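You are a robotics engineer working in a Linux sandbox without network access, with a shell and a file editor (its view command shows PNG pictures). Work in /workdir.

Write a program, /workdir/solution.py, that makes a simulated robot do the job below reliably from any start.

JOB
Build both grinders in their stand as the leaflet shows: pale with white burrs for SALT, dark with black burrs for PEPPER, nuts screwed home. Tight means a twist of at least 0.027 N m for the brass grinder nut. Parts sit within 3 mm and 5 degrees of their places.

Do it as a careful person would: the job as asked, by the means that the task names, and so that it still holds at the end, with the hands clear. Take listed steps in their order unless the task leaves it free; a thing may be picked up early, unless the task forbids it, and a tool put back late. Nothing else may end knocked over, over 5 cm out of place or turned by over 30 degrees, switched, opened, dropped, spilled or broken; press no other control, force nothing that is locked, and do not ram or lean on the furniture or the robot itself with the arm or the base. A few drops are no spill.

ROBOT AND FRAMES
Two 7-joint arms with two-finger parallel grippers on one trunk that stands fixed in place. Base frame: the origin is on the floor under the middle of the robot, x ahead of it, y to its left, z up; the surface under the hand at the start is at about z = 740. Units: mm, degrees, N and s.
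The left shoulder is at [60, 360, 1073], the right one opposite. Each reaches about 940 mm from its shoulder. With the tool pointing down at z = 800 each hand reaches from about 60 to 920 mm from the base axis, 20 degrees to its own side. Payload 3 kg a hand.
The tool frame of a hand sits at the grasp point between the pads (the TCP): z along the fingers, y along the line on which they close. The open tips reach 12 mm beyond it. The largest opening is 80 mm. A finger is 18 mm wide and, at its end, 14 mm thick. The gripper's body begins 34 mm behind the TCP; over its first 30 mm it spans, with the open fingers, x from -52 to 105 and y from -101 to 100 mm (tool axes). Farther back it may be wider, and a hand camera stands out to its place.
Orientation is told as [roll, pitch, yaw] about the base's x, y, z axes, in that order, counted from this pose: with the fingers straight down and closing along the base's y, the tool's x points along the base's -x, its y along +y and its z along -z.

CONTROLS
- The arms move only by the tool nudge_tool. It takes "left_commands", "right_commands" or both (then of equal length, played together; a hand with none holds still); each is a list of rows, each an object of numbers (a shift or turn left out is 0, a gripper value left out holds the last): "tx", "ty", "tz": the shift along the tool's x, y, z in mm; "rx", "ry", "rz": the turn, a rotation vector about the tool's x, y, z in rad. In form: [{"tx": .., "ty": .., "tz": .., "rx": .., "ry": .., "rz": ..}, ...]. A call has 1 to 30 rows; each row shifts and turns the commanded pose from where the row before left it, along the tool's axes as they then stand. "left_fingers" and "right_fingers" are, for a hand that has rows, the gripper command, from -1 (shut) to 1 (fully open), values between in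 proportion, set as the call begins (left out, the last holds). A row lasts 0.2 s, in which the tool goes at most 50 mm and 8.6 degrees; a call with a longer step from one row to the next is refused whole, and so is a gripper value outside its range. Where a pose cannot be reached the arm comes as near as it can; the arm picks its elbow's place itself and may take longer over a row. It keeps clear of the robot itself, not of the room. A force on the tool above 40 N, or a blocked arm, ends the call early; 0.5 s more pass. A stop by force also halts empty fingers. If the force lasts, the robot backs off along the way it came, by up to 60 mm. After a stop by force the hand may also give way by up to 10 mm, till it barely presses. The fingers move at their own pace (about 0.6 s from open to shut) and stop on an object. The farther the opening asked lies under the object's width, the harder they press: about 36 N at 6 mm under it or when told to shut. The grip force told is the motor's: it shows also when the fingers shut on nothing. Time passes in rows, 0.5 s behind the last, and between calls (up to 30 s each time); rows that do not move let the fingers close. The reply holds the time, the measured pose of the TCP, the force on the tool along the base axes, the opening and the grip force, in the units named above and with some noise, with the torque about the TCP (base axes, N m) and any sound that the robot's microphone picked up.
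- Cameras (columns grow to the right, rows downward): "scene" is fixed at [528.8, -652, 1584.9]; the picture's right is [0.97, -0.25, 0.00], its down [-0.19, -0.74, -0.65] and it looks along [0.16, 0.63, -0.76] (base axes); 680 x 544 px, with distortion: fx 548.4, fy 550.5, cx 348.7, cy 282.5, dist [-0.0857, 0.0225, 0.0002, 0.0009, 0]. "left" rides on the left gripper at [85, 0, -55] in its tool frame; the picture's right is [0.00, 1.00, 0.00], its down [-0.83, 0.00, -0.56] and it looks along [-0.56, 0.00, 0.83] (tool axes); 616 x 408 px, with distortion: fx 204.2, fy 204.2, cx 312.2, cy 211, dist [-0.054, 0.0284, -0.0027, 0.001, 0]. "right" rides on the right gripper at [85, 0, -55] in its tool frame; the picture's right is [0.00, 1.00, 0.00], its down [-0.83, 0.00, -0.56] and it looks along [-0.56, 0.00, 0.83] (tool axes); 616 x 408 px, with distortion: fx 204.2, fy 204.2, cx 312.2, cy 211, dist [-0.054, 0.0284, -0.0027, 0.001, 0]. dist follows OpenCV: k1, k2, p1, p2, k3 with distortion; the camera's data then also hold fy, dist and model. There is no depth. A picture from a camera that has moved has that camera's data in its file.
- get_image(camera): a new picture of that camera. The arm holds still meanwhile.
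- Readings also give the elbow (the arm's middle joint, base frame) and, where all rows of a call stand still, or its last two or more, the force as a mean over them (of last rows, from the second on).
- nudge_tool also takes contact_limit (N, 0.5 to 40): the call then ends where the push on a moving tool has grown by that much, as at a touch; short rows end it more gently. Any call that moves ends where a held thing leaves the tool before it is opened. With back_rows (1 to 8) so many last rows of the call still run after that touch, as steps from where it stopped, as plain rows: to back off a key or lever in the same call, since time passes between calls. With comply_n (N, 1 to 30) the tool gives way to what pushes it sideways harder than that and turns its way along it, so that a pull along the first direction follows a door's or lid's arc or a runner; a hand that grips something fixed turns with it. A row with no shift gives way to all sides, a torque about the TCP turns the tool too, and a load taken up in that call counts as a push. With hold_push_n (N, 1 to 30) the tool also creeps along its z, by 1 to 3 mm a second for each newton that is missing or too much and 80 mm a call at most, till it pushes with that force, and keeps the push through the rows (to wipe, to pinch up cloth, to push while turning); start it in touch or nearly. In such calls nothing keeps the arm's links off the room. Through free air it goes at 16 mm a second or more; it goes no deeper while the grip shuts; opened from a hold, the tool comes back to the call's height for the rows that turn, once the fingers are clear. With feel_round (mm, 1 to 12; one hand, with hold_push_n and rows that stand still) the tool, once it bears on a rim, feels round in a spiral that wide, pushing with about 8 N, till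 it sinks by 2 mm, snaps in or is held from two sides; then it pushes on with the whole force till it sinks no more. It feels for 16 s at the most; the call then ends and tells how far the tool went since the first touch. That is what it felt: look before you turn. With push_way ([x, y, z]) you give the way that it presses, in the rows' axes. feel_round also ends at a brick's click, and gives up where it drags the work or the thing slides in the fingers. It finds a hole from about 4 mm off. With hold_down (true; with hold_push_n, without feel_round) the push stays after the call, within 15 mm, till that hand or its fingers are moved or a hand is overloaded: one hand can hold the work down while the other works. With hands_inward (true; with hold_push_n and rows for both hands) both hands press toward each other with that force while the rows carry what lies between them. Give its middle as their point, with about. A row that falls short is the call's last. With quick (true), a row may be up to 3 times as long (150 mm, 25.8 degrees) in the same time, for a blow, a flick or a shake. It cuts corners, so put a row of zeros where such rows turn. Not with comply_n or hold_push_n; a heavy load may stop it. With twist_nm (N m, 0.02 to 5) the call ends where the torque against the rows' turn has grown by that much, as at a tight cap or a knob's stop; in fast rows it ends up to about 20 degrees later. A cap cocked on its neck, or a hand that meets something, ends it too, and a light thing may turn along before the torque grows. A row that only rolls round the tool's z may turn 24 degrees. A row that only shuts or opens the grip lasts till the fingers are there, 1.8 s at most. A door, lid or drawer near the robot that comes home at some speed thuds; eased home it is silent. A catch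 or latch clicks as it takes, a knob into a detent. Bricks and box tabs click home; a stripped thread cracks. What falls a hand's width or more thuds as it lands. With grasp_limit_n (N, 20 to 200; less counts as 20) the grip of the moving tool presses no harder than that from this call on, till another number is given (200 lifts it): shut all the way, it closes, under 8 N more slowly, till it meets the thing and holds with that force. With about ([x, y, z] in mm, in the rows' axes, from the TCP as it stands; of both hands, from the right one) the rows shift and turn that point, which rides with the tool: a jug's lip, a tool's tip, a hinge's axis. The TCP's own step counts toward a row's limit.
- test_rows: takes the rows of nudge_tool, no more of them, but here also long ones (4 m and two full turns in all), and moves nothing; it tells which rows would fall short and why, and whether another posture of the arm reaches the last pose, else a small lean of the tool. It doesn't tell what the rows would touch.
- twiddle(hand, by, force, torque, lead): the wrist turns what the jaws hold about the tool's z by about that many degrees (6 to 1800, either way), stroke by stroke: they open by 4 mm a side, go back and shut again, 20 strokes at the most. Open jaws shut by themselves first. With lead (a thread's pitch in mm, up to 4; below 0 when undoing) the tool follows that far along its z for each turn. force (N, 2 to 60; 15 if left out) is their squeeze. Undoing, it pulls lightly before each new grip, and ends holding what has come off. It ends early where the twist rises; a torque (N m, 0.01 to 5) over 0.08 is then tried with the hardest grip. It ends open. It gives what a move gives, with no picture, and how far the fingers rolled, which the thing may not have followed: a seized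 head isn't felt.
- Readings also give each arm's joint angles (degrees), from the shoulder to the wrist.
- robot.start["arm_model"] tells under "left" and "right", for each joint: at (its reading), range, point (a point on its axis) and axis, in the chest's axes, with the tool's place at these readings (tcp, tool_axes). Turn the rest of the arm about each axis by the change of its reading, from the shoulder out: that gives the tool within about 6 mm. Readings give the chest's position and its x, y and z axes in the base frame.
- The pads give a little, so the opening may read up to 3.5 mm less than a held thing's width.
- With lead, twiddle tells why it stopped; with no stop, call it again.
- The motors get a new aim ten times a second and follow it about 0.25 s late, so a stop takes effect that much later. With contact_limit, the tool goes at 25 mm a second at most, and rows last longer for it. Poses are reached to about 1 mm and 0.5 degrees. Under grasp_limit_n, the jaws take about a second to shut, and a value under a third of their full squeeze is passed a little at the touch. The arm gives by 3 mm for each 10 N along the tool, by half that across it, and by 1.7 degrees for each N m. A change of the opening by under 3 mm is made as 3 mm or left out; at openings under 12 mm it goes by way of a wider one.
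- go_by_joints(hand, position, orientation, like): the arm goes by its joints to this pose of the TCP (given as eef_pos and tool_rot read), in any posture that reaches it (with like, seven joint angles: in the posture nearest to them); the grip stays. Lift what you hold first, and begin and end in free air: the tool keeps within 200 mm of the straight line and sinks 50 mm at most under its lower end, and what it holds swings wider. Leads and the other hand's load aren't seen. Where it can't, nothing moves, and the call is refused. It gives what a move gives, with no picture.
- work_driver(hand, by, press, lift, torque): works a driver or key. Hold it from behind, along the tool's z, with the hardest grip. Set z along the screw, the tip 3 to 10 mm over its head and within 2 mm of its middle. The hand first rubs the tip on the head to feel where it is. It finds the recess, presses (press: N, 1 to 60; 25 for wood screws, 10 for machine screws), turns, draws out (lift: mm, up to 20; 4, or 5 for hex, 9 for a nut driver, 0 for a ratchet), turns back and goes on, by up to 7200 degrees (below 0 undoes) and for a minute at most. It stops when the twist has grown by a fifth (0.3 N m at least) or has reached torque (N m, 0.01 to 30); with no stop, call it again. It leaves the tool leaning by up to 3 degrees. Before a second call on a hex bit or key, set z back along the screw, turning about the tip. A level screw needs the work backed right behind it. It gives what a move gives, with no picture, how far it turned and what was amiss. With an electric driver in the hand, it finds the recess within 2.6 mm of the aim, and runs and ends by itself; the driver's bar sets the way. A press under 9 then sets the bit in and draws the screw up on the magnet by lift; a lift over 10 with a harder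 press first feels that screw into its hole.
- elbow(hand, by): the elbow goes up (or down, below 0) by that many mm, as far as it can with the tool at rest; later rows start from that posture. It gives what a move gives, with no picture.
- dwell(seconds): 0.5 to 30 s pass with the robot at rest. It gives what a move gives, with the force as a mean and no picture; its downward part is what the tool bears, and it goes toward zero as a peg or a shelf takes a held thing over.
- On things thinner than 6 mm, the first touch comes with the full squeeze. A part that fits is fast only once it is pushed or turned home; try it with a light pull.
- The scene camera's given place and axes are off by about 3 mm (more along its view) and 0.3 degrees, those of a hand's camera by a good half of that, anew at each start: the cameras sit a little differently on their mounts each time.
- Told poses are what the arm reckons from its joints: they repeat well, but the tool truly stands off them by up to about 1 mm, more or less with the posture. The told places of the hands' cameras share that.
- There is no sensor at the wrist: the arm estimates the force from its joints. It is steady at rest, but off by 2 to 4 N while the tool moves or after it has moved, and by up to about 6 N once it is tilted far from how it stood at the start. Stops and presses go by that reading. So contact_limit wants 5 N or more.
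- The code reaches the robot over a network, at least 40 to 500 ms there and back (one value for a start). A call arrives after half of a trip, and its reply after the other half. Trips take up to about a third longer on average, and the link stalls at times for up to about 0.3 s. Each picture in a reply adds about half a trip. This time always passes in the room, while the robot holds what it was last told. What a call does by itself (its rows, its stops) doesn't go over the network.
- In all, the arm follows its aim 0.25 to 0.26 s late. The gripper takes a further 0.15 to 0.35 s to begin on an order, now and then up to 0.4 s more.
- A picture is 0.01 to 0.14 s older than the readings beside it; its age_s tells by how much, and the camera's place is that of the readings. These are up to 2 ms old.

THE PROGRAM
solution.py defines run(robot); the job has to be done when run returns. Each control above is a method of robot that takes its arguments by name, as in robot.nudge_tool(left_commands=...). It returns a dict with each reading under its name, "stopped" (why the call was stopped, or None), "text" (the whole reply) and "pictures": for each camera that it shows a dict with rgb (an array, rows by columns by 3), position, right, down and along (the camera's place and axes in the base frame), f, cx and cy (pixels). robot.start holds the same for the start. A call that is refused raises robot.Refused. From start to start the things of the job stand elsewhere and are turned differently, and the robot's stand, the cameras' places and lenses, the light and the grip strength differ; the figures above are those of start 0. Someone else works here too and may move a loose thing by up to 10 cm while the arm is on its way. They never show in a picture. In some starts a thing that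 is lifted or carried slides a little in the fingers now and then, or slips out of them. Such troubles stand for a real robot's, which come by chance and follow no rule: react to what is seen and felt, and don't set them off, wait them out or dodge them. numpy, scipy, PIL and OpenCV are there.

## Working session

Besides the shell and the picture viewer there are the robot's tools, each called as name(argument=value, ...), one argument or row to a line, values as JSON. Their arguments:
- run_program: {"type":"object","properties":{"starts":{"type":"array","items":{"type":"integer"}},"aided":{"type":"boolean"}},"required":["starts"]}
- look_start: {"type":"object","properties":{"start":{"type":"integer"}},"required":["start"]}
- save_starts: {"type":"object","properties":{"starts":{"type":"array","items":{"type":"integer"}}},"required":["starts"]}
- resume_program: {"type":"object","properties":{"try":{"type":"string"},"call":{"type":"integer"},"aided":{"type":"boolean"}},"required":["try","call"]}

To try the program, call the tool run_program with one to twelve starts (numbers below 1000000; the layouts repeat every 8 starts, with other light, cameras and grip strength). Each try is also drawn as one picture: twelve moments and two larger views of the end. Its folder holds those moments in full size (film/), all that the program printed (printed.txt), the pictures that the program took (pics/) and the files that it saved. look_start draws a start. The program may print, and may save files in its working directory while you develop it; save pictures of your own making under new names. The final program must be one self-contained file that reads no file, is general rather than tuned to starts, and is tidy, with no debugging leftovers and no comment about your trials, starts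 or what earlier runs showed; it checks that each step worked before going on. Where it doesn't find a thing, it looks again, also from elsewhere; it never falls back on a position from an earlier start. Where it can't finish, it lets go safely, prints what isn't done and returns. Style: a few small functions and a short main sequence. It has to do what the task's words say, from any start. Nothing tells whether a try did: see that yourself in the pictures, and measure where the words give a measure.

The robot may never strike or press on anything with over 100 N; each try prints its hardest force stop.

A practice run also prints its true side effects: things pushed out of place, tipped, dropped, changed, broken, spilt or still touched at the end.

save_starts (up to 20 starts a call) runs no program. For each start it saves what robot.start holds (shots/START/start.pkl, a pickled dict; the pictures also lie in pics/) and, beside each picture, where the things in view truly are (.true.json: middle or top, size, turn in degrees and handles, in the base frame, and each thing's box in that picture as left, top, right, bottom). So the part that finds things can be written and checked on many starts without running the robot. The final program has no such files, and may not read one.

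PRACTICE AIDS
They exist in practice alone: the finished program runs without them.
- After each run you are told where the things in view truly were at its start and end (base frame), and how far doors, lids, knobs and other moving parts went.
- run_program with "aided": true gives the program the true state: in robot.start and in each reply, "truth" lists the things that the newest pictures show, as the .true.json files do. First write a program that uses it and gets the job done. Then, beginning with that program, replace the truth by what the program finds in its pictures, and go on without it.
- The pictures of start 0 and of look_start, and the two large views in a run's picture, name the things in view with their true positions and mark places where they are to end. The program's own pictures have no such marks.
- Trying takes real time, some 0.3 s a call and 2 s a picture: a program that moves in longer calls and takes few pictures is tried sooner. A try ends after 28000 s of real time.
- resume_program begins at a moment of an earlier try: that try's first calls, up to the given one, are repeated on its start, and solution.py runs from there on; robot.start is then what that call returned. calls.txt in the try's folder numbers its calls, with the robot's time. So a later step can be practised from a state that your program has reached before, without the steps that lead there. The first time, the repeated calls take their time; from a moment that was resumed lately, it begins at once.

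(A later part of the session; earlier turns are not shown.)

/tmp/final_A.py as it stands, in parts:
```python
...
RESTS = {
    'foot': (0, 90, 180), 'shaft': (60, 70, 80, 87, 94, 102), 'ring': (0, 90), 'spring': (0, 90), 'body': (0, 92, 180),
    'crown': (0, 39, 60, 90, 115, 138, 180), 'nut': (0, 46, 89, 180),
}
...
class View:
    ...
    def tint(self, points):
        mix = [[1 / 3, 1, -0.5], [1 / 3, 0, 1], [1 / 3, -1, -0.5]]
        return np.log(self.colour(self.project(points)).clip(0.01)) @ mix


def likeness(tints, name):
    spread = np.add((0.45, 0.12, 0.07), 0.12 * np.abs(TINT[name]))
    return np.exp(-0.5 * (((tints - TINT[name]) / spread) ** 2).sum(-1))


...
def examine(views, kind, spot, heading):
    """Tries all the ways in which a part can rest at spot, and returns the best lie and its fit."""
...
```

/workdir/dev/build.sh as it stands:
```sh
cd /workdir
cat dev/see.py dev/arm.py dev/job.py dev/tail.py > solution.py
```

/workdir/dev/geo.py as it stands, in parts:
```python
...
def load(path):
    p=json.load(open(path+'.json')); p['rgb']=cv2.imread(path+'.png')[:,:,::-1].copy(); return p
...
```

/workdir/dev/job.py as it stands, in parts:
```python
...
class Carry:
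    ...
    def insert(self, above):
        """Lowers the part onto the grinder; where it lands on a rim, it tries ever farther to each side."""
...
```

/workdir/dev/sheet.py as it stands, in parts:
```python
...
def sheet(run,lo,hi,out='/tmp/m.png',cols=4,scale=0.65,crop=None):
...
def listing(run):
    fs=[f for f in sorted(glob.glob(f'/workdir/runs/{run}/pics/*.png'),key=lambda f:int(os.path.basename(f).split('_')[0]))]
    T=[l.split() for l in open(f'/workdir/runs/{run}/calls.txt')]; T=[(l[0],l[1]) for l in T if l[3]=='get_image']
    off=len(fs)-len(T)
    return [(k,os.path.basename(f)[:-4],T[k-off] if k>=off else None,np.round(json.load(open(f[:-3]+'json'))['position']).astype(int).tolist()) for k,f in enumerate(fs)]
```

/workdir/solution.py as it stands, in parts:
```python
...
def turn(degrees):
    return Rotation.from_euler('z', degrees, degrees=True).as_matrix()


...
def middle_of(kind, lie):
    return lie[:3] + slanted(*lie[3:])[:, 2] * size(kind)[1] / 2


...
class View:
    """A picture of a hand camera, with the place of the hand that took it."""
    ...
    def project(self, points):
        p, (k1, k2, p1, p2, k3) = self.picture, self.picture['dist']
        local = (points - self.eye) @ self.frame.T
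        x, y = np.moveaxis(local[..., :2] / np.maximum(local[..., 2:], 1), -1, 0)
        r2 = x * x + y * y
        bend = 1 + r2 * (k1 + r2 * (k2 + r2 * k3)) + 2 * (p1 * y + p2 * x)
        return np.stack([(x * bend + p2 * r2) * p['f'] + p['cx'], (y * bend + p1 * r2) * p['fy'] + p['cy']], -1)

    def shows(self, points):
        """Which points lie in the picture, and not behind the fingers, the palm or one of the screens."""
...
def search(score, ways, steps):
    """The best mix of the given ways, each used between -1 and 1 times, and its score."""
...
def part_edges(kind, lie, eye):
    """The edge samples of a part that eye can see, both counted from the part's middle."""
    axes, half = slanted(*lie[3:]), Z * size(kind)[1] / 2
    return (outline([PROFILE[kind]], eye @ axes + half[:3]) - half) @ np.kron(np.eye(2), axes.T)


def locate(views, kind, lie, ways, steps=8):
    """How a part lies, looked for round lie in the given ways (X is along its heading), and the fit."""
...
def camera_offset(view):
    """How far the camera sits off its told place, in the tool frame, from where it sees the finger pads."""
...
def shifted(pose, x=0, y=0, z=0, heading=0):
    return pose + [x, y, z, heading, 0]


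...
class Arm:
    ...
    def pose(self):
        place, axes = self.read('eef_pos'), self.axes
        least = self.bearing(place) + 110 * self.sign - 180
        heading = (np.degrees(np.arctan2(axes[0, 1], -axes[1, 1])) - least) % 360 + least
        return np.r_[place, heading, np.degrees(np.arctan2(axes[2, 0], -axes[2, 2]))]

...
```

View /tmp/m.png

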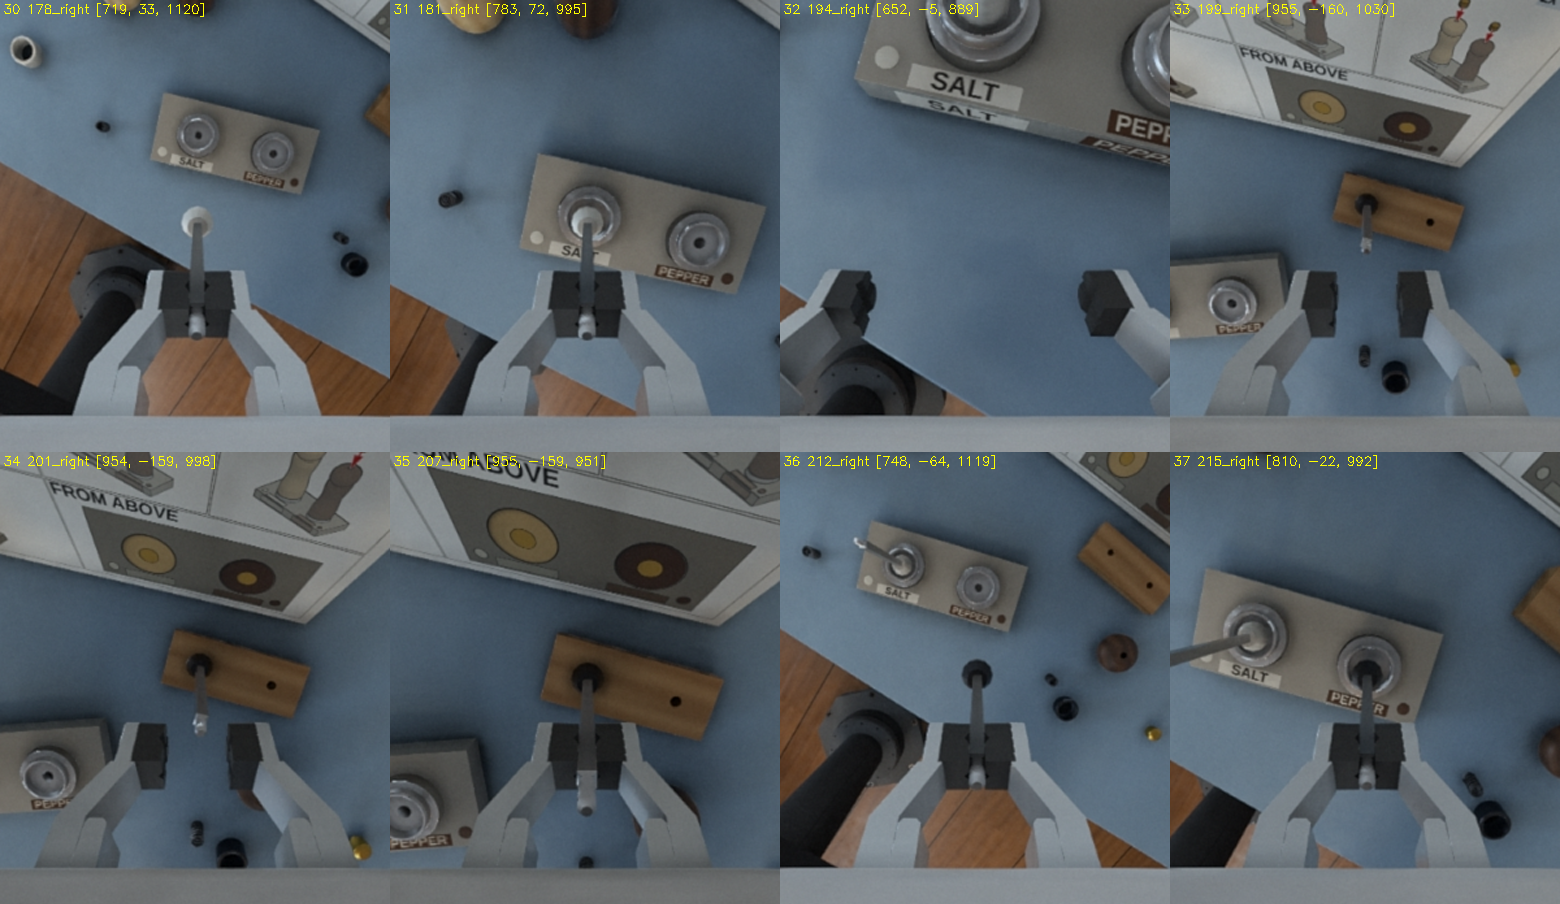

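```bash
cd /workdir && python - <<'E'
import sys; sys.path.insert(0,'/workdir/dev')
from sheet import *
L=listing('034_start53')
for l in L:
    if l[2] and 950<float(l[2][1])<1750: print(*l,end=' | ')
print()
L=listing('034_start47')
for l in L:
    if l[2] and 750<float(l[2][1])<1120: print(*l,end=' | ')
E
```

```text
95 567_left ('508', '1059.5') [818, 47, 966] | 96 581_right ('522', '1092.1') [866, -388, 1019] | 97 583_right ('524', '1095.4') [866, -389, 854] | 98 588_right ('529', '1102.4') [867, -390, 833] | 99 598_left ('538', '1119.0') [668, 109, 1033] | 100 600_left ('540', '1121.9') [782, 110, 1034] | 101 602_left ('542', '1124.7') [887, 109, 1034] | 102 604_left ('544', '1128.1') [899, 339, 1033] | 103 606_left ('546', '1130.8') [783, 339, 1033] | 104 608_left ('548', '1133.6') [668, 340, 1032] | 105 612_right ('552', '1140.6') [669, -110, 1032] | 106 614_right ('554', '1143.3') [782, -111, 1034] | 107 616_right ('556', '1146.0') [887, -110, 1033] | 108 618_right ('558', '1149.4') [896, -340, 1032] | 109 620_right ('560', '1152.2') [783, -340, 1034] | 110 622_right ('562', '1154.8') [668, -340, 1032] | 111 626_right ('566', '1169.7') [892, -318, 865] | 112 632_right ('571', '1178.4') [868, -413, 865] | 113 637_right ('576', '1187.2') [770, -423, 865] | 114 642_right ('581', '1196.1') [728, -336, 865] | 115 646_right ('585', '1207.6') [762, -438, 950] | 116 648_right ('587', '1210.9') [761, -437, 790] | 117 669_right ('607', '1252.2') [774, -219, 865] | 118 674_right ('612', '1261.0') [764, -315, 865] | 119 679_right ('617', '1269.7') [668, -339, 865] | 120 684_right ('622', '1278.4') [615, -258, 865] | 121 688_right ('626', '1292.2') [766, -246, 1020] | 122 690_right ('628', '1295.5') [764, -247, 854] | 123 699_right ('636', '1306.8') [765, -247, 833] | 124 703_right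 ('640', '1314.5') [763, -56, 1018] | 125 706_right ('643', '1318.5') [830, -30, 1002] | 126 831_left ('765', '1525.8') [668, 110, 1034] | 127 833_left ('767', '1528.6') [782, 111, 1033] | 128 835_left ('769', '1531.3') [887, 110, 1032] | 129 837_left ('771', '1534.8') [898, 340, 1035] | 130 839_left ('773', '1537.6') [782, 339, 1032] | 131 841_left ('775', '1540.3') [668, 339, 1034] | 132 845_right ('779', '1547.2') [669, -111, 1031] | 133 847_right ('781', '1549.9') [782, -110, 1033] | 134 849_right ('783', '1552.6') [888, -111, 1033] | 135 851_right ('785', '1555.9') [898, -340, 1034] | 136 853_right ('787', '1558.7') [783, -340, 1032] | 137 855_right ('789', '1561.4') [668, -340, 1033] | 138 859_right ('793', '1577.2') [782, -200, 865] | 139 864_right ('798', '1586.2') [773, -298, 865] | 140 869_right ('803', '1595.0') [680, -322, 865] | 141 875_right ('808', '1604.0') [625, -243, 865] | 142 881_right ('814', '1622.3') [783, -205, 865] | 143 886_right ('819', '1631.1') [774, -303, 865] | 144 891_right ('824', '1640.0') [678, -327, 865] | 145 896_right ('829', '1648.9') [624, -247, 864] | 146 901_left ('834', '1668.1') [668, 110, 1033] | 147 903_left ('836', '1670.7') [782, 109, 1032] | 148 905_left ('838', '1673.5') [887, 108, 1033] | 149 907_left ('840', '1676.9') [899, 339, 1035] | 150 909_left ('842', '1679.7') [782, 339, 1032] | 151 911_left ('844', '1682.5') [668, 340, 1034] | 152 916_right ('848', '1689.4') [668, -110, 1033] | 153 918_right ('850', '1692.1') [783, -111, 1033] | 154 920_right ('852', '1694.7') [888, -110, 1034] | 155 922_right ('854', '1698.2') [899, -340, 1033] | 156 924_right ('856', '1700.9') [783, -340, 1033] | 157 926_right ('858', '1703.7') [668, -340, 1033] | 158 930_right ('862', '1719.5') [782, -201, 865] | 159 935_right ('867', '1728.3')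 [773, -298, 865] | 160 940_right ('872', '1737.1') [681, -323, 866] | 161 945_right ('877', '1746.0') [625, -244, 865] | 
106 553_left ('503', '755.0') [727, 306, 1020] | 107 555_left ('505', '757.5') [726, 306, 855] | 108 563_left ('513', '766.2') [727, 306, 833] | 109 573_left ('522', '779.4') [668, 109, 1032] | 110 575_left ('524', '781.3') [782, 110, 1034] | 111 577_left ('526', '783.3') [887, 108, 1034] | 112 579_left ('528', '785.9') [898, 340, 1033] | 113 581_left ('530', '787.8') [782, 339, 1033] | 114 583_left ('532', '789.8') [667, 339, 1034] | 115 587_right ('536', '795.3') [669, -110, 1032] | 116 589_right ('538', '797.3') [782, -110, 1033] | 117 591_right ('540', '799.2') [888, -110, 1034] | 118 593_right ('542', '801.9') [897, -340, 1032] | 119 595_right ('544', '803.9') [783, -340, 1032] | 120 597_right ('546', '805.8') [668, -340, 1033] | 121 604_left ('552', '825.8') [726, 314, 866] | 122 609_left ('557', '832.9') [704, 408, 866] | 123 614_left ('562', '840.0') [609, 420, 866] | 124 619_left ('567', '847.0') [565, 333, 865] | 125 623_left ('571', '861.2') [748, 342, 951] | 126 625_left ('573', '863.7') [749, 341, 789] | 127 646_left ('593', '898.8') [898, 265, 866] | 128 651_left ('598', '905.9') [880, 360, 866] | 129 657_left ('603', '913.1') [784, 376, 865] | 130 662_left ('608', '920.4') [736, 292, 866] | 131 666_left ('612', '930.2') [829, 400, 950] | 132 668_left ('614', '932.7') [830, 401, 791] | 133 692_left ('637', '970.4') [771, 175, 865] | 134 697_left ('642', '977.7') [767, 272, 866] | 135 702_left ('647', '984.9') [674, 300, 866] | 136 707_left ('652', '992.0') [615, 225, 865] | 137 711_left ('656', '1006.5') [710, 237, 1044] | 138 713_left ('658', '1009.1') [707, 238, 882] | 139 733_left ('677', '1042.4') [898, 310, 865] | 140 738_left ('682',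 '1049.5') [877, 403, 866] | 141 743_left ('687', '1056.7') [781, 414, 865] | 142 749_left ('692', '1063.8') [737, 329, 866] | 143 753_left ('696', '1072.8') [821, 444, 951] | 144 755_left ('698', '1075.4') [820, 444, 792] | 145 775_left ('718', '1109.3') [812, 176, 866] | 146 780_left ('723', '1116.5') [806, 272, 866] | 
```

```bash
cd /workdir && python - <<'E'
import sys; sys.path.insert(0,'/workdir/dev')
from sheet import *
sheet('034_start53',111,126,cols=5,scale=1.25,crop=(190,130,430,370))
sheet('034_start47',121,147,out='/tmp/m2.png',cols=7,scale=1.1,crop=(210,160,410,380))
E
```

```text
(no output)
```

View /tmp/m.png

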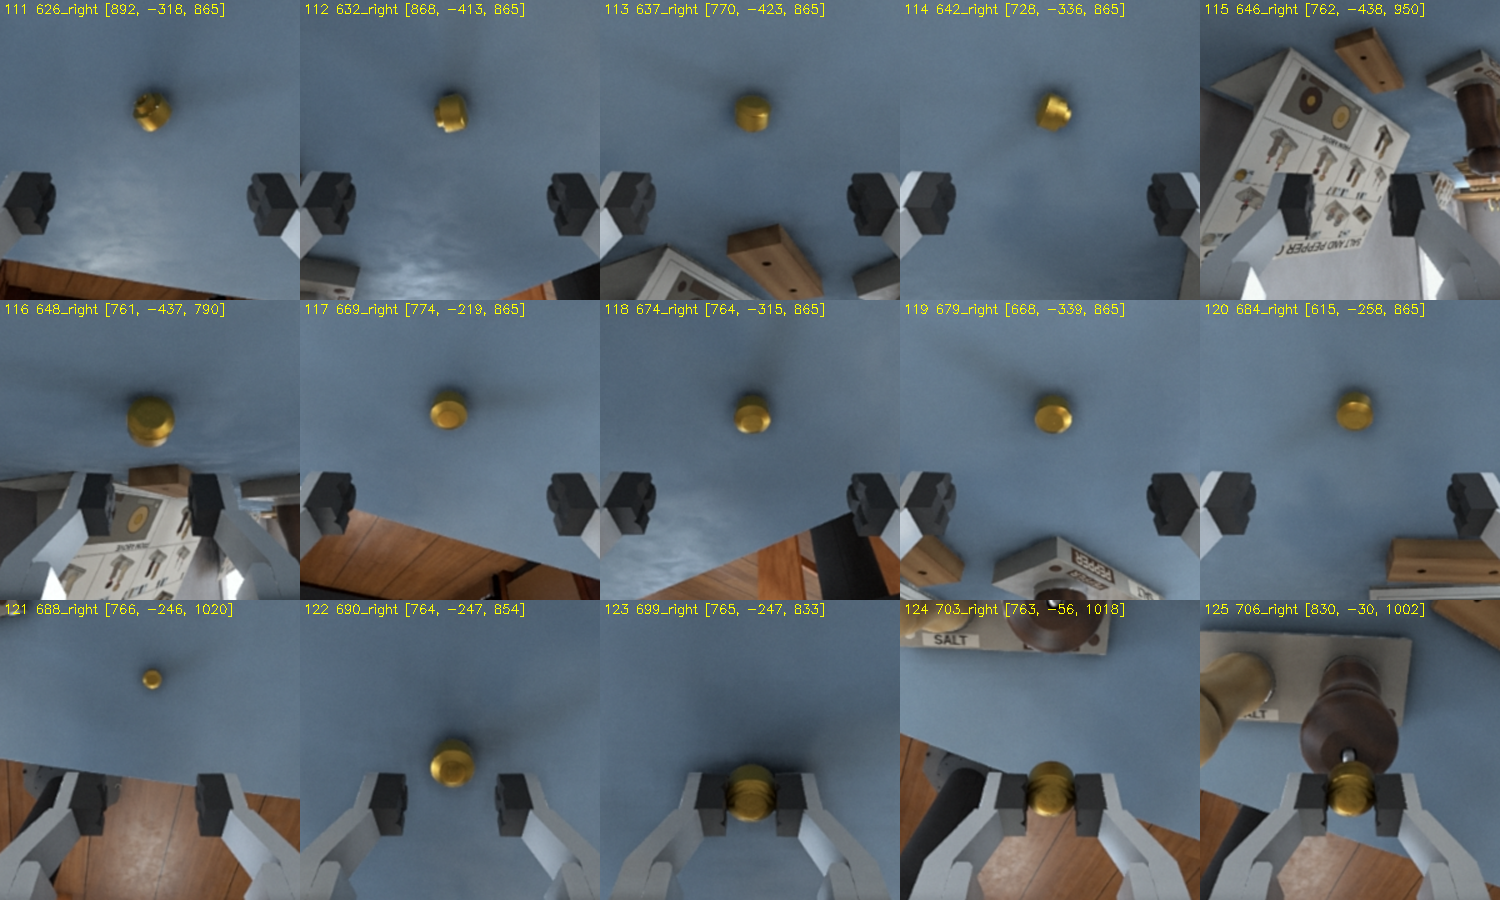

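View /tmp/m2.png

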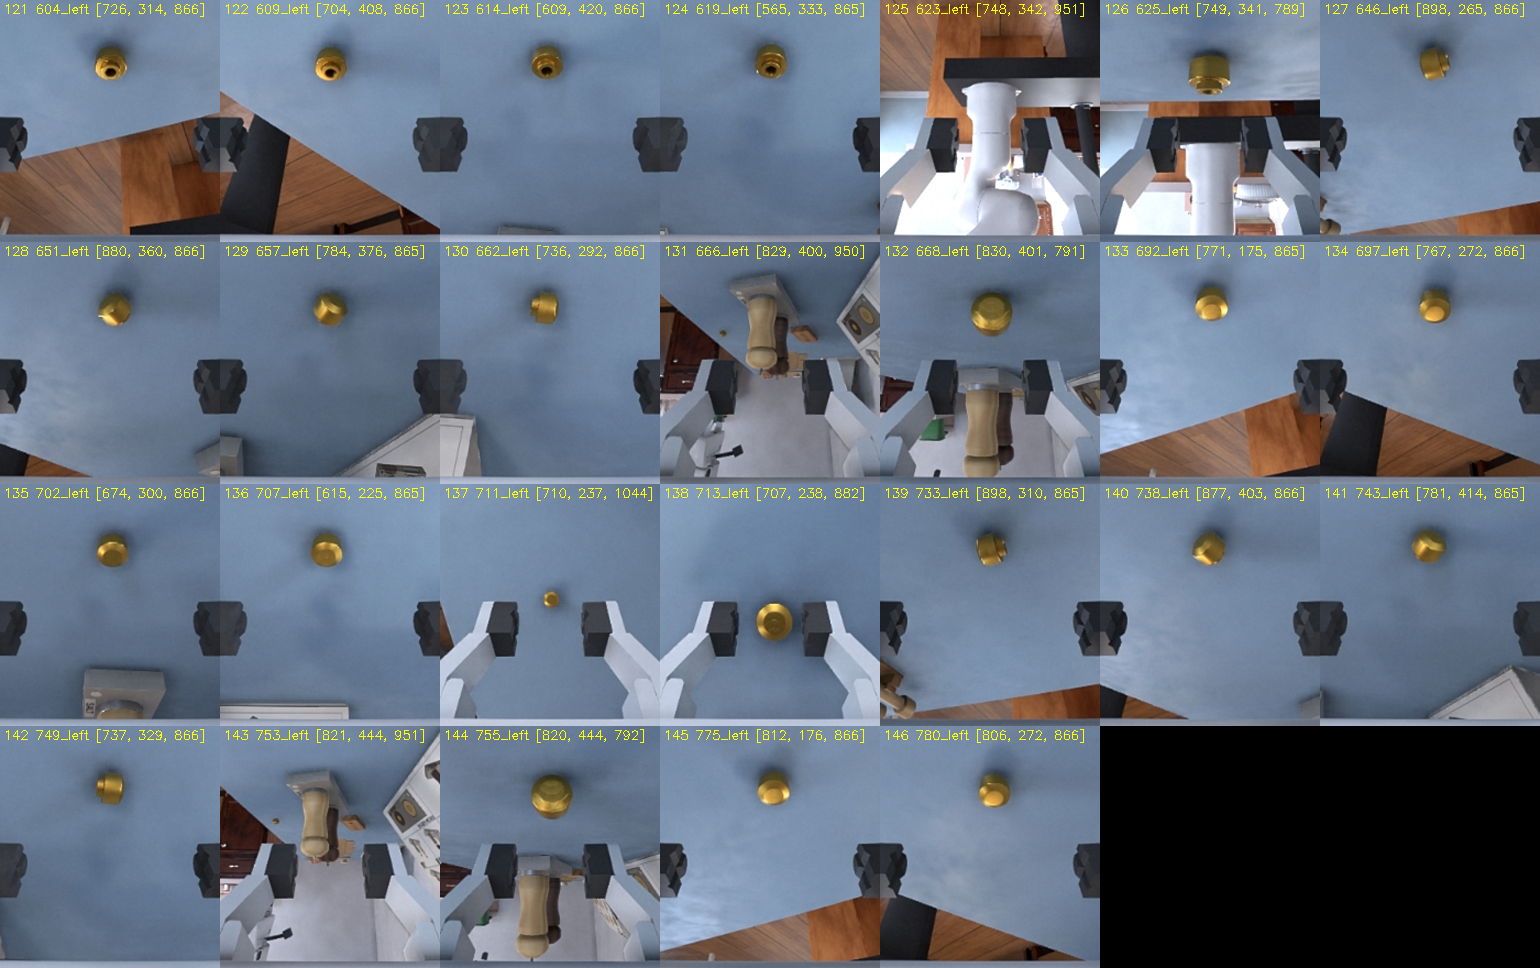

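```bash
cd /workdir && sh dev/build.sh && cat > dev/clean.py <<'E'
"""Views from the pictures of a run without a log."""
import sys,glob,json,os,cv2,numpy as np
sys.path.insert(0,'/workdir'); sys.path.insert(0,'/workdir/dev')
import solution as S
S.say=lambda *a:None
np.set_printoptions(precision=2,suppress=True,linewidth=200)
CAM=np.array([[0,1,0],[-0.829,0,-0.559],[-0.559,0,0.829]])
class Run:
    def __init__(s,run):
        s.fs=sorted(glob.glob(f'/workdir/runs/{run}/pics/*.png'),key=lambda f:int(os.path.basename(f).split('_')[0]))
        s.off={};s.cam={}
        for side in ('left','right'):
            p=s.pic(f'/workdir/runs/{run}/pics/000_{side}.png'); axes=np.diag([-1.,1,-1])
            s.cam[side]=np.array([p['right'],p['down'],p['along']])@axes
            s.off[side]=S.camera_offset(S.View(p,np.array(p['position'])-axes@[85,0,-55],axes,80,np.zeros(3)))
    def pic(s,f):
        p=json.load(open(f[:-3]+'json')); p['rgb']=cv2.imread(f)[...,::-1].copy(); p['f']=p.get('f',p.get('fx')); return p
    def view(s,k,opening=80):
        f=s.fs[k]; side='left' if 'left' in os.path.basename(f) else 'right'; p=s.pic(f)
        axes=np.array([p['right'],p['down'],p['along']]).T@s.cam[side]
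        v=S.View(p,np.array(p['position'])-axes@[85,0,-55],axes,opening,s.off[side])
        v.pose=np.r_[v.tcp,np.degrees(np.arctan2(axes[0,1],-axes[1,1])),np.degrees(np.arctan2(axes[2,0],-axes[2,2]))]
        return v
def draw(v,kind,lie,colour=(0,0,255),im=None,z=4):
    m=S.middle_of(kind,lie); e=S.part_edges(kind,lie,v.eye-m); e=e[v.shows(m+e[:,:3])]
    if im is None: im=cv2.resize(v.picture['rgb'][...,::-1],None,fx=z,fy=z,interpolation=cv2.INTER_CUBIC)
    for x,y in v.project(m+e[:,:3]): cv2.circle(im,(int((x+.5)*z),int((y+.5)*z)),1,colour,-1)
    return im
E
cat > /tmp/u1.py <<'E'
from clean import *
def scan(run,ks,kind,w,z0):
    R=Run(run); print(R.off); hold=None
    for k in ks:
        v=R.view(k,w)
        if hold is None: hold=np.array([0,0,z0-v.pose[2]])
        lie=np.r_[v.tcp+S.turn(v.pose[3])@hold,v.pose[3],0]
        a,q=S.locate([v],kind,lie,[1.5*S.X,1.5*S.Y],6); b,q2=S.locate([v],kind,S.shifted(lie,z=-6),[1.5*S.Y,5*S.Z],5)
        print(k,v.pose,'xy',(a-lie)[:3]@S.turn(lie[3]),round(q,2),'slid',(b-lie)[:3]@S.turn(lie[3]),round(q2,2))
        print('   z scan',[(dz,round(float(S.locate([v],kind,S.shifted(lie,z=dz),[1.5*S.Y],4)[1]),2)) for dz in range(2,-20,-1)])
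        if k==ks[0]: hold=(a[:3]-v.tcp)@S.turn(v.pose[3])
scan('034_start53',(123,124,125),'nut',19,740)
scan('034_start51',(35,36,37),'shaft',6,747)
scan('034_start51',(29,30,31),'shaft',6,747)
scan('034_start51',(17,18,19),'foot',53,740)
scan('034_start51',(23,24,25),'foot',53,740)
E
PYTHONPATH=dev python /tmp/u1.py; python - <<'E'
import glob,re,collections
d=collections.defaultdict(list)
for f in sorted(glob.glob('/workdir/runs/02[5-9]_start*/dev.txt')):
    kind=None;cur=None
    for l in open(f):
        m=re.search(r"PLAN \('(\w+)'",l)
        if m: kind=m[1]; cur=[]; d[kind].append(cur)
        m=re.search(r'push (-?[\d.]+)',l)
        if m and cur is not None: cur.append(float(m[1]))
for k,v in d.items(): print(k,[x if len(x)>1 else x[0] for x in v if x])
E
```

```text
foot [0.5, 0.4, [4.1, 3.9, 4.3, -0.3], 0.3, -0.2, [6.8, 6.6, 6.7, 6.5, 0.2], 0.1, -0.2, 0.0, 0.1, 0.2, -0.3, 0.3, -0.1, [5.9, 6.4, 5.6, -0.1], 0.3, -0.0, 0.1, 0.2, [6.1, 7.3, 0.1], -0.3, -0.1, 0.2, [6.7, 6.0, 5.4, 4.0, 2.8, 3.0, 4.4, 4.4, 4.1, 3.3, 4.6, 1.7], 0.2, -0.1, -0.2, [4.3, 6.9, 6.5, 5.5, 0.4], -0.2, 0.2, -0.1, -0.3, 0.4, -0.2, -0.0, [6.9, 5.9, 5.3, 4.7, 4.3, 4.7, 4.8, 6.7, 5.5, 5.5, 4.8, 4.4, 4.3, 5.7, 6.6, 7.0, 6.8, 5.7, 5.5, 4.8, 4.8, 4.0, 0.4], 0.4, -0.5, 0.1, -0.1, 0.1, -0.1, -0.4, -0.1]
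shaft [0.4, -0.2, 0.1, 0.3, 0.4, 0.2, -0.1, 0.3, 0.4, 0.1, -0.1, 0.1, 0.2, -0.1, 0.2, 0.2, -0.2, 0.1, 0.5, 0.2, -0.1, 0.3, 0.0, 0.3, 0.2, -2.5, 0.2, -3.1, 0.1, -0.0, -2.1]
ring [-4.3, -5.3, -4.0, -4.6, -4.0, -4.4, -4.3, -4.6, -4.1, -4.9, -4.5, -4.4, -4.5, -4.3, -3.8, -4.0, -4.1, -4.6, -4.6, -2.3, -3.2, -3.8, -4.6, -4.7, -4.5, -4.4, -3.0, -4.3, -3.6, -4.8, -3.8]
spring [[19.4, -2.2], [29.6, 42.0, 41.9, 30.0, 29.3, -4.5], -3.0, -3.6, -3.8, -4.5, -5.8, -4.2, -3.0, -5.4, -4.3, -4.6, -5.0, -6.1, -2.8, -5.2, -2.9, -3.8, -2.8, -5.1, -3.2, -5.6, -2.3, -3.7, -4.1, -5.1, -4.0, -4.8, -4.6, -5.7]
body [0.0, -0.2, [6.2, 6.3, 0.2], 0.4, 0.3, 0.2, 0.2, 0.4, 1.8, 0.3, -0.1, -0.2, 0.2, 0.2, 0.1, -0.2, -0.3, 0.3, 0.0, -0.1, 0.2, 0.0, -0.1, -0.1]
crown [[-1.9, 0.2], [-3.6, 2.0], [-1.3, -0.1], [12.0, 12.1, 12.2, 11.9, -3.8, -0.0], [-1.8, 0.0], [-2.0, -0.0], [-0.6, -0.0], [-4.3, 0.2], [0.4, 1.9], [-1.6, -0.1], [-0.8, 0.6], [-2.3, -0.1], [-1.4, -0.1], [-1.8, -0.1], [-1.4, 0.2], [-1.2, 0.3], [-1.7, 0.1], [-1.3, -1.1], [-1.6, 0.0], [-2.4, 0.0], [-0.8, 0.6], [-2.0, 0.0], [-4.3, -0.3]]
nut [-0.1, 0.7, -0.4, -0.5, -0.0, -0.3, -0.2, -0.3, -0.3, -0.2, 0.3, -0.3, -0.3, -0.9, -0.4, -0.4, -0.8]Traceback (most recent call last):
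  File "/tmp/u1.py", line 1, in <module>
    from clean import *
  File "/workdir/dev/clean.py", line 2, in <module>
    import sys,glob,json,os,cv2,numpy as np
ModuleNotFoundError: No module named 'cv2'
```

```bash
cd /workdir && sed -i '1s#.*#import sys; sys.path.insert(0,"/workdir/dev")\nfrom clean import *#' /tmp/u1.py && python /tmp/u1.py 2>&1 | sed 's/np.float64//g'
```

```text
{'left': array([ 0.48,  1.11, -1.94]), 'right': array([-0.19,  0.96,  0.32])}
123 [ 697.92 -257.58  757.64    9.19   15.11] xy [0.68 0.05 0.  ] 0.48 slid [ 0.    0.05 -0.74] 0.45
   z scan [(2, 0.22), (1, 0.27), (0, 0.41), (-1, 0.46), (-2, 0.41), (-3, 0.33), (-4, 0.28), (-5, 0.24), (-6, 0.21), (-7, 0.21), (-8, 0.21), (-9, 0.23), (-10, 0.25), (-11, 0.26), (-12, 0.25), (-13, 0.21), (-14, 0.22), (-15, 0.21), (-16, 0.21), (-17, 0.21), (-18, 0.2), (-19, 0.18)]
124 [700.78 -82.72 943.63  23.37  14.78] xy [1.88 0.18 0.  ] 0.51 slid [-0.    0.02 -2.85] 0.5
   z scan [(2, 0.24), (1, 0.24), (0, 0.28), (-1, 0.34), (-2, 0.47), (-3, 0.51), (-4, 0.45), (-5, 0.35), (-6, 0.3), (-7, 0.25), (-8, 0.22), (-9, 0.21), (-10, 0.23), (-11, 0.28), (-12, 0.32), (-13, 0.31), (-14, 0.28), (-15, 0.23), (-16, 0.19), (-17, 0.16), (-18, 0.16), (-19, 0.15)]
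125 [767.77 -56.6  926.72  23.36  14.79] xy [ 1.86 -0.48  0.  ] 0.46 slid [-0.    0.05 -3.19] 0.47
   z scan [(2, 0.22), (1, 0.24), (0, 0.28), (-1, 0.33), (-2, 0.43), (-3, 0.49), (-4, 0.43), (-5, 0.35), (-6, 0.32), (-7, 0.26), (-8, 0.24), (-9, 0.23), (-10, 0.23), (-11, 0.24), (-12, 0.27), (-13, 0.27), (-14, 0.24), (-15, 0.22), (-16, 0.2), (-17, 0.19), (-18, 0.19), (-19, 0.2)]
{'left': array([-3.  ,  1.  ,  1.44]), 'right': array([-1.46,  0.32,  1.25])}
35 [ 902.24 -170.36  865.54   12.55   24.78] xy [1.22 0.07 0.  ] 0.43 slid [ 0.    0.16 -1.9 ] 0.42
   z scan [(2, 0.38), (1, 0.38), (0, 0.39), (-1, 0.43), (-2, 0.45), (-3, 0.42), (-4, 0.4), (-5, 0.39), (-6, 0.36), (-7, 0.34), (-8, 0.33), (-9, 0.32), (-10, 0.31), (-11, 0.31), (-12, 0.3), (-13, 0.29), (-14, 0.29), (-15, 0.27), (-16, 0.26), (-17, 0.25), (-18, 0.25), (-19, 0.25)]
36 [ 702.88  -93.83 1033.05   33.83   25.09] xy [1.8  0.35 0.  ] 0.47 slid [ 0.    0.5  -9.91] 0.52
   z scan [(2, 0.37), (1, 0.39), (0, 0.41), (-1, 0.42), (-2, 0.44), (-3, 0.46), (-4, 0.47), (-5, 0.48), (-6, 0.49), (-7, 0.49), (-8, 0.5), (-9, 0.51), (-10, 0.52), (-11, 0.51), (-12, 0.49), (-13, 0.49), (-14, 0.48), (-15, 0.46), (-16, 0.43), (-17, 0.42), (-18, 0.39), (-19, 0.39)]
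37 [765.18 -51.87 905.8   33.37  25.03] xy [1.04 0.28 0.  ] 0.45 slid [ 0.    0.14 -2.9 ] 0.47
   z scan [(2, 0.4), (1, 0.42), (0, 0.43), (-1, 0.45), (-2, 0.46), (-3, 0.47), (-4, 0.46), (-5, 0.46), (-6, 0.46), (-7, 0.44), (-8, 0.45), (-9, 0.45), (-10, 0.46), (-11, 0.45), (-12, 0.43), (-13, 0.43), (-14, 0.42), (-15, 0.41), (-16, 0.38), (-17, 0.37), (-18, 0.36), (-19, 0.35)]
{'left': array([-3.  ,  1.  ,  1.44]), 'right': array([-1.46,  0.32,  1.25])}
29 [ 897.88 -241.08  866.49    8.28   24.84] xy [ 0.88 -0.01  0.  ] 0.5 slid [ 0.    0.03 -1.36] 0.5
   z scan [(2, 0.46), (1, 0.47), (0, 0.48), (-1, 0.5), (-2, 0.5), (-3, 0.47), (-4, 0.45), (-5, 0.44), (-6, 0.43), (-7, 0.42), (-8, 0.41), (-9, 0.4), (-10, 0.39), (-11, 0.37), (-12, 0.36), (-13, 0.35), (-14, 0.34), (-15, 0.33), (-16, 0.31), (-17, 0.31), (-18, 0.31), (-19, 0.3)]
30 [ 672.33    5.65 1034.4    30.74   24.61] xy [1.34 0.33 0.  ] 0.45 slid [ 0.    0.28 -8.62] 0.49
   z scan [(2, 0.36), (1, 0.38), (0, 0.4), (-1, 0.42), (-2, 0.44), (-3, 0.45), (-4, 0.46), (-5, 0.47), (-6, 0.46), (-7, 0.47), (-8, 0.49), (-9, 0.49), (-10, 0.48), (-11, 0.48), (-12, 0.49), (-13, 0.48), (-14, 0.45), (-15, 0.43), (-16, 0.42), (-17, 0.41), (-18, 0.39), (-19, 0.38)]
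31 [736.5   44.98 908.96  30.73  25.08] xy [1.81 0.5  0.  ] 0.51 slid [-0.    0.09 -9.39] 0.58
   z scan [(2, 0.45), (1, 0.46), (0, 0.47), (-1, 0.49), (-2, 0.5), (-3, 0.49), (-4, 0.52), (-5, 0.53), (-6, 0.53), (-7, 0.54), (-8, 0.56), (-9, 0.58), (-10, 0.58), (-11, 0.57), (-12, 0.59), (-13, 0.58), (-14, 0.56), (-15, 0.55), (-16, 0.54), (-17, 0.52), (-18, 0.51), (-19, 0.49)]
{'left': array([-3.  ,  1.  ,  1.44]), 'right': array([-1.46,  0.32,  1.25])}
17 [623.5  140.79 763.48 -21.23  10.  ] xy [-0.77  0.32  0.  ] 0.44 slid [ 0.   -0.14 -0.94] 0.39
   z scan [(2, 0.39), (1, 0.45), (0, 0.42), (-1, 0.39), (-2, 0.37), (-3, 0.34), (-4, 0.33), (-5, 0.31), (-6, 0.3), (-7, 0.28), (-8, 0.27), (-9, 0.28), (-10, 0.29), (-11, 0.28), (-12, 0.27), (-13, 0.26), (-14, 0.24), (-15, 0.24), (-16, 0.23), (-17, 0.22), (-18, 0.21), (-19, 0.21)]
18 [667.94  76.23 946.24 -24.95  10.1 ] xy [-0.21  0.07  0.  ] 0.47 slid [-0.    0.04  0.32] 0.48
   z scan [(2, 0.38), (1, 0.45), (0, 0.47), (-1, 0.41), (-2, 0.38), (-3, 0.35), (-4, 0.31), (-5, 0.31), (-6, 0.31), (-7, 0.28), (-8, 0.26), (-9, 0.25), (-10, 0.26), (-11, 0.26), (-12, 0.26), (-13, 0.26), (-14, 0.26), (-15, 0.26), (-16, 0.25), (-17, 0.22), (-18, 0.21), (-19, 0.19)]
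19 [737.03  42.74 793.09 -24.95  10.07] xy [-0.02  0.05  0.  ] 0.47 slid [0.   0.05 0.22] 0.48
   z scan [(2, 0.38), (1, 0.46), (0, 0.47), (-1, 0.44), (-2, 0.41), (-3, 0.38), (-4, 0.36), (-5, 0.36), (-6, 0.36), (-7, 0.32), (-8, 0.3), (-9, 0.29), (-10, 0.3), (-11, 0.3), (-12, 0.29), (-13, 0.29), (-14, 0.29), (-15, 0.29), (-16, 0.27), (-17, 0.26), (-18, 0.25), (-19, 0.24)]
{'left': array([-3.  ,  1.  ,  1.44]), 'right': array([-1.46,  0.32,  1.25])}
23 [627.18 -89.25 762.68  25.42  10.15] xy [-0.17  0.17  0.  ] 0.51 slid [-0.    0.13  0.24] 0.51
   z scan [(2, 0.4), (1, 0.48), (0, 0.51), (-1, 0.44), (-2, 0.41), (-3, 0.38), (-4, 0.37), (-5, 0.37), (-6, 0.34), (-7, 0.31), (-8, 0.31), (-9, 0.32), (-10, 0.31), (-11, 0.3), (-12, 0.29), (-13, 0.28), (-14, 0.27), (-15, 0.27), (-16, 0.25), (-17, 0.23), (-18, 0.22), (-19, 0.23)]
24 [704.1  -93.54 944.16  33.74   9.79] xy [-0.67  0.34  0.  ] 0.47 slid [-0.    0.41  0.5 ] 0.46
   z scan [(2, 0.4), (1, 0.46), (0, 0.46), (-1, 0.41), (-2, 0.38), (-3, 0.34), (-4, 0.32), (-5, 0.31), (-6, 0.3), (-7, 0.26), (-8, 0.25), (-9, 0.25), (-10, 0.26), (-11, 0.26), (-12, 0.25), (-13, 0.25), (-14, 0.25), (-15, 0.23), (-16, 0.21), (-17, 0.2), (-18, 0.19), (-19, 0.18)]
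25 [767.26 -51.2  791.44  33.66  10.1 ] xy [-0.52  0.43  0.  ] 0.49 slid [0.   0.38 0.07] 0.49
   z scan [(2, 0.43), (1, 0.48), (0, 0.49), (-1, 0.43), (-2, 0.41), (-3, 0.39), (-4, 0.38), (-5, 0.38), (-6, 0.36), (-7, 0.32), (-8, 0.3), (-9, 0.29), (-10, 0.3), (-11, 0.3), (-12, 0.3), (-13, 0.31), (-14, 0.31), (-15, 0.3), (-16, 0.29), (-17, 0.27), (-18, 0.25), (-19, 0.24)]
```

```bash
cd /workdir && cat > /tmp/u2.py <<'E'
import sys; sys.path.insert(0,"/workdir/dev")
from clean import *
def spot_of(vs):
    A=np.zeros((3,3));b=np.zeros(3)
    for v in vs:
        g=S.likeness(np.log(v.image.clip(.01))@[[1/3,1,-.5],[1/3,0,1],[1/3,-1,-.5]],'brass'); m=np.zeros_like(g); m[160:270,270:360]=1
        im=v.image; g=((im[...,0]/im[...,2])>1.8)*m
        ys,xs=np.nonzero(g); p=v.picture; d=np.array([(xs.mean()-p['cx'])/p['f'],(ys.mean()-p['cy'])/p['fy'],1])@v.frame; d/=np.linalg.norm(d)
        P=np.eye(3)-np.outer(d,d); A+=P; b+=P@v.eye
    return np.linalg.solve(A,b)
sets=[]
for run in ('034_start47','034_start53'):
    R=Run(run); ks=[k for k,f in enumerate(R.fs) if abs(json.load(open(f[:-3]+'json'))['position'][2]-865.5)<2 and k>100]
    groups=[ks[i:i+4] for i in range(0,len(ks),4)][:12 if '47' in run else 2]
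    for g in groups:
        vs=[R.view(k) for k in g]; spot=spot_of(vs); out=[]
        for tilt in (0,46,89,180):
            S.RESTS['nut']=(tilt,); lie,q=S.examine(vs,'nut',spot,0)
            n=sum(len(S.part_edges('nut',lie,v.eye-S.middle_of('nut',lie))) for v in vs)
            out.append(f'{tilt}: t{lie[4]:.0f} q{q:.2f} n{n} e{(q-.2)*n**.5:.1f}')
        top=np.r_[spot[:2],756.]; dark=[float(v.tint((top+np.array([[(0,0,0)]])))[0,0,0]) for v in vs]
        print(run,g,spot.round(),' | '.join(out),np.round(dark,1),flush=True)
E
python /tmp/u2.py; python - <<'E'
import sys; sys.path.insert(0,'/workdir/dev')
from sheet import *
for l in listing('034_start46')[30:56]: print(*l,end=' | ')
E
```

```text
034_start47 [121, 122, 123, 124] [647. 345. 750.] 0: t0 q0.50 n487 e6.6 | 46: t48 q0.44 n602 e6.0 | 89: t91 q0.40 n885 e6.0 | 180: t182 q0.50 n1129 e10.0 [-2.1 -2.2 -2.6 -2.6]
034_start47 [127, 128, 129, 130] [821. 297. 752.] 0: t0 q0.42 n485 e4.8 | 46: t38 q0.41 n596 e5.2 | 89: t89 q0.45 n825 e7.0 | 180: t172 q0.37 n1129 e5.8 [-0.5 -0.7 -0.7 -0.4]
034_start47 [133, 134, 135, 136] [701. 219. 752.] 0: t0 q0.52 n487 e7.1 | 46: t43 q0.42 n569 e5.3 | 89: t83 q0.40 n940 e6.3 | 180: t178 q0.43 n1128 e7.7 [-0.1 -0.1 -0.7 -0.5]
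034_start47 [139, 140, 141, 142] [819. 340. 752.] 0: t0 q0.42 n485 e4.8 | 46: t38 q0.41 n595 e5.1 | 89: t90 q0.45 n835 e7.1 | 180: t172 q0.39 n1128 e6.3 [-0.5 -0.8 -0.6 -0.6]
034_start47 [145, 146, 147, 148] [740. 218. 751.] 0: t0 q0.52 n487 e7.1 | 46: t47 q0.42 n566 e5.2 | 89: t88 q0.42 n880 e6.5 | 180: t179 q0.42 n1133 e7.5 [-0.  -0.1 -0.7 -0.5]
034_start47 [151, 152, 153, 154] [822. 339. 752.] 0: t0 q0.41 n486 e4.5 | 46: t38 q0.41 n598 e5.1 | 89: t88 q0.45 n818 e7.1 | 180: t172 q0.38 n1130 e6.1 [-0.4 -0.7 -0.7 -0.7]
034_start47 [157, 158, 159, 160] [739. 219. 751.] 0: t0 q0.53 n486 e7.3 | 46: t39 q0.42 n584 e5.4 | 89: t87 q0.42 n893 e6.6 | 180: t180 q0.43 n1130 e7.7 [ 0.  -0.  -0.6 -0.5]
034_start47 [163, 164, 165, 166] [813. 339. 752.] 0: t0 q0.42 n485 e4.8 | 46: t39 q0.41 n585 e5.2 | 89: t88 q0.45 n816 e7.2 | 180: t172 q0.38 n1118 e6.1 [-0.5 -0.7 -0.7 -0.7]
034_start47 [169, 170, 171, 172] [699. 219. 751.] 0: t0 q0.53 n486 e7.2 | 46: t47 q0.43 n568 e5.4 | 89: t86 q0.42 n890 e6.7 | 180: t179 q0.43 n1129 e7.7 [ 0.  -0.  -0.6 -0.5]
034_start47 [175, 176, 177, 178] [815. 339. 752.] 0: t0 q0.42 n484 e4.8 | 46: t38 q0.42 n571 e5.4 | 89: t91 q0.45 n838 e7.3 | 180: t172 q0.39 n1118 e6.3 [-0.5 -0.7 -0.7 -0.5]
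034_start53 [111, 112, 113, 114] [ 813. -348.  751.] 0: t0 q0.43 n484 e5.2 | 46: t38 q0.45 n568 e5.9 | 89: t91 q0.46 n769 e7.2 | 180: t172 q0.40 n1129 e6.8 [-0.6 -0.4 -0.4 -0.5]
034_start53 [117, 118, 119, 120] [ 699. -258.  750.] 0: t0 q0.51 n486 e6.8 | 46: t43 q0.41 n550 e5.0 | 89: t86 q0.40 n841 e5.8 | 180: t181 q0.39 n1129 e6.3 [-0.3 -0.2 -0.5 -0.4]
30 138_right ('112', '184.3') [787, -6, 1119] | 31 142_right ('115', '189.1') [854, 27, 982] | 32 155_right ('127', '206.6') [707, -45, 893] | 33 160_right ('131', '212.8') [950, -154, 1029] | 34 162_right ('133', '214.7') [950, -153, 998] | 35 168_right ('138', '222.0') [951, -154, 951] | 36 172_right ('142', '229.0') [774, -105, 1118] | 37 176_right ('145', '233.7') [846, -79, 982] | 38 189_right ('157', '251.2') [703, -129, 890] | 39 197_left ('164', '264.2') [668, 110, 1033] | 40 199_left ('166', '266.5') [782, 109, 1032] | 41 201_left ('168', '268.9') [887, 110, 1033] | 42 203_left ('170', '271.7') [897, 339, 1034] | 43 205_left ('172', '274.1') [782, 339, 1033] | 44 208_left ('174', '276.4') [669, 340, 1033] | 45 212_right ('178', '282.9') [669, -110, 1033] | 46 214_right ('180', '285.2') [783, -112, 1033] | 47 216_right ('182', '287.4') [887, -110, 1033] | 48 218_right ('184', '290.6') [897, -340, 1033] | 49 221_right ('186', '292.9') [784, -340, 1032] | 50 223_right ('188', '295.2') [669, -340, 1033] | 51 228_right ('192', '330.8') [703, -130, 890] | 52 239_left ('202', '348.9') [680, 207, 1026] | 53 241_left ('204', '351.9') [679, 207, 862] | 54 248_left ('211', '361.1') [680, 207, 839] | 55 253_left ('215', '368.7') [791, 9, 1026] | 
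```

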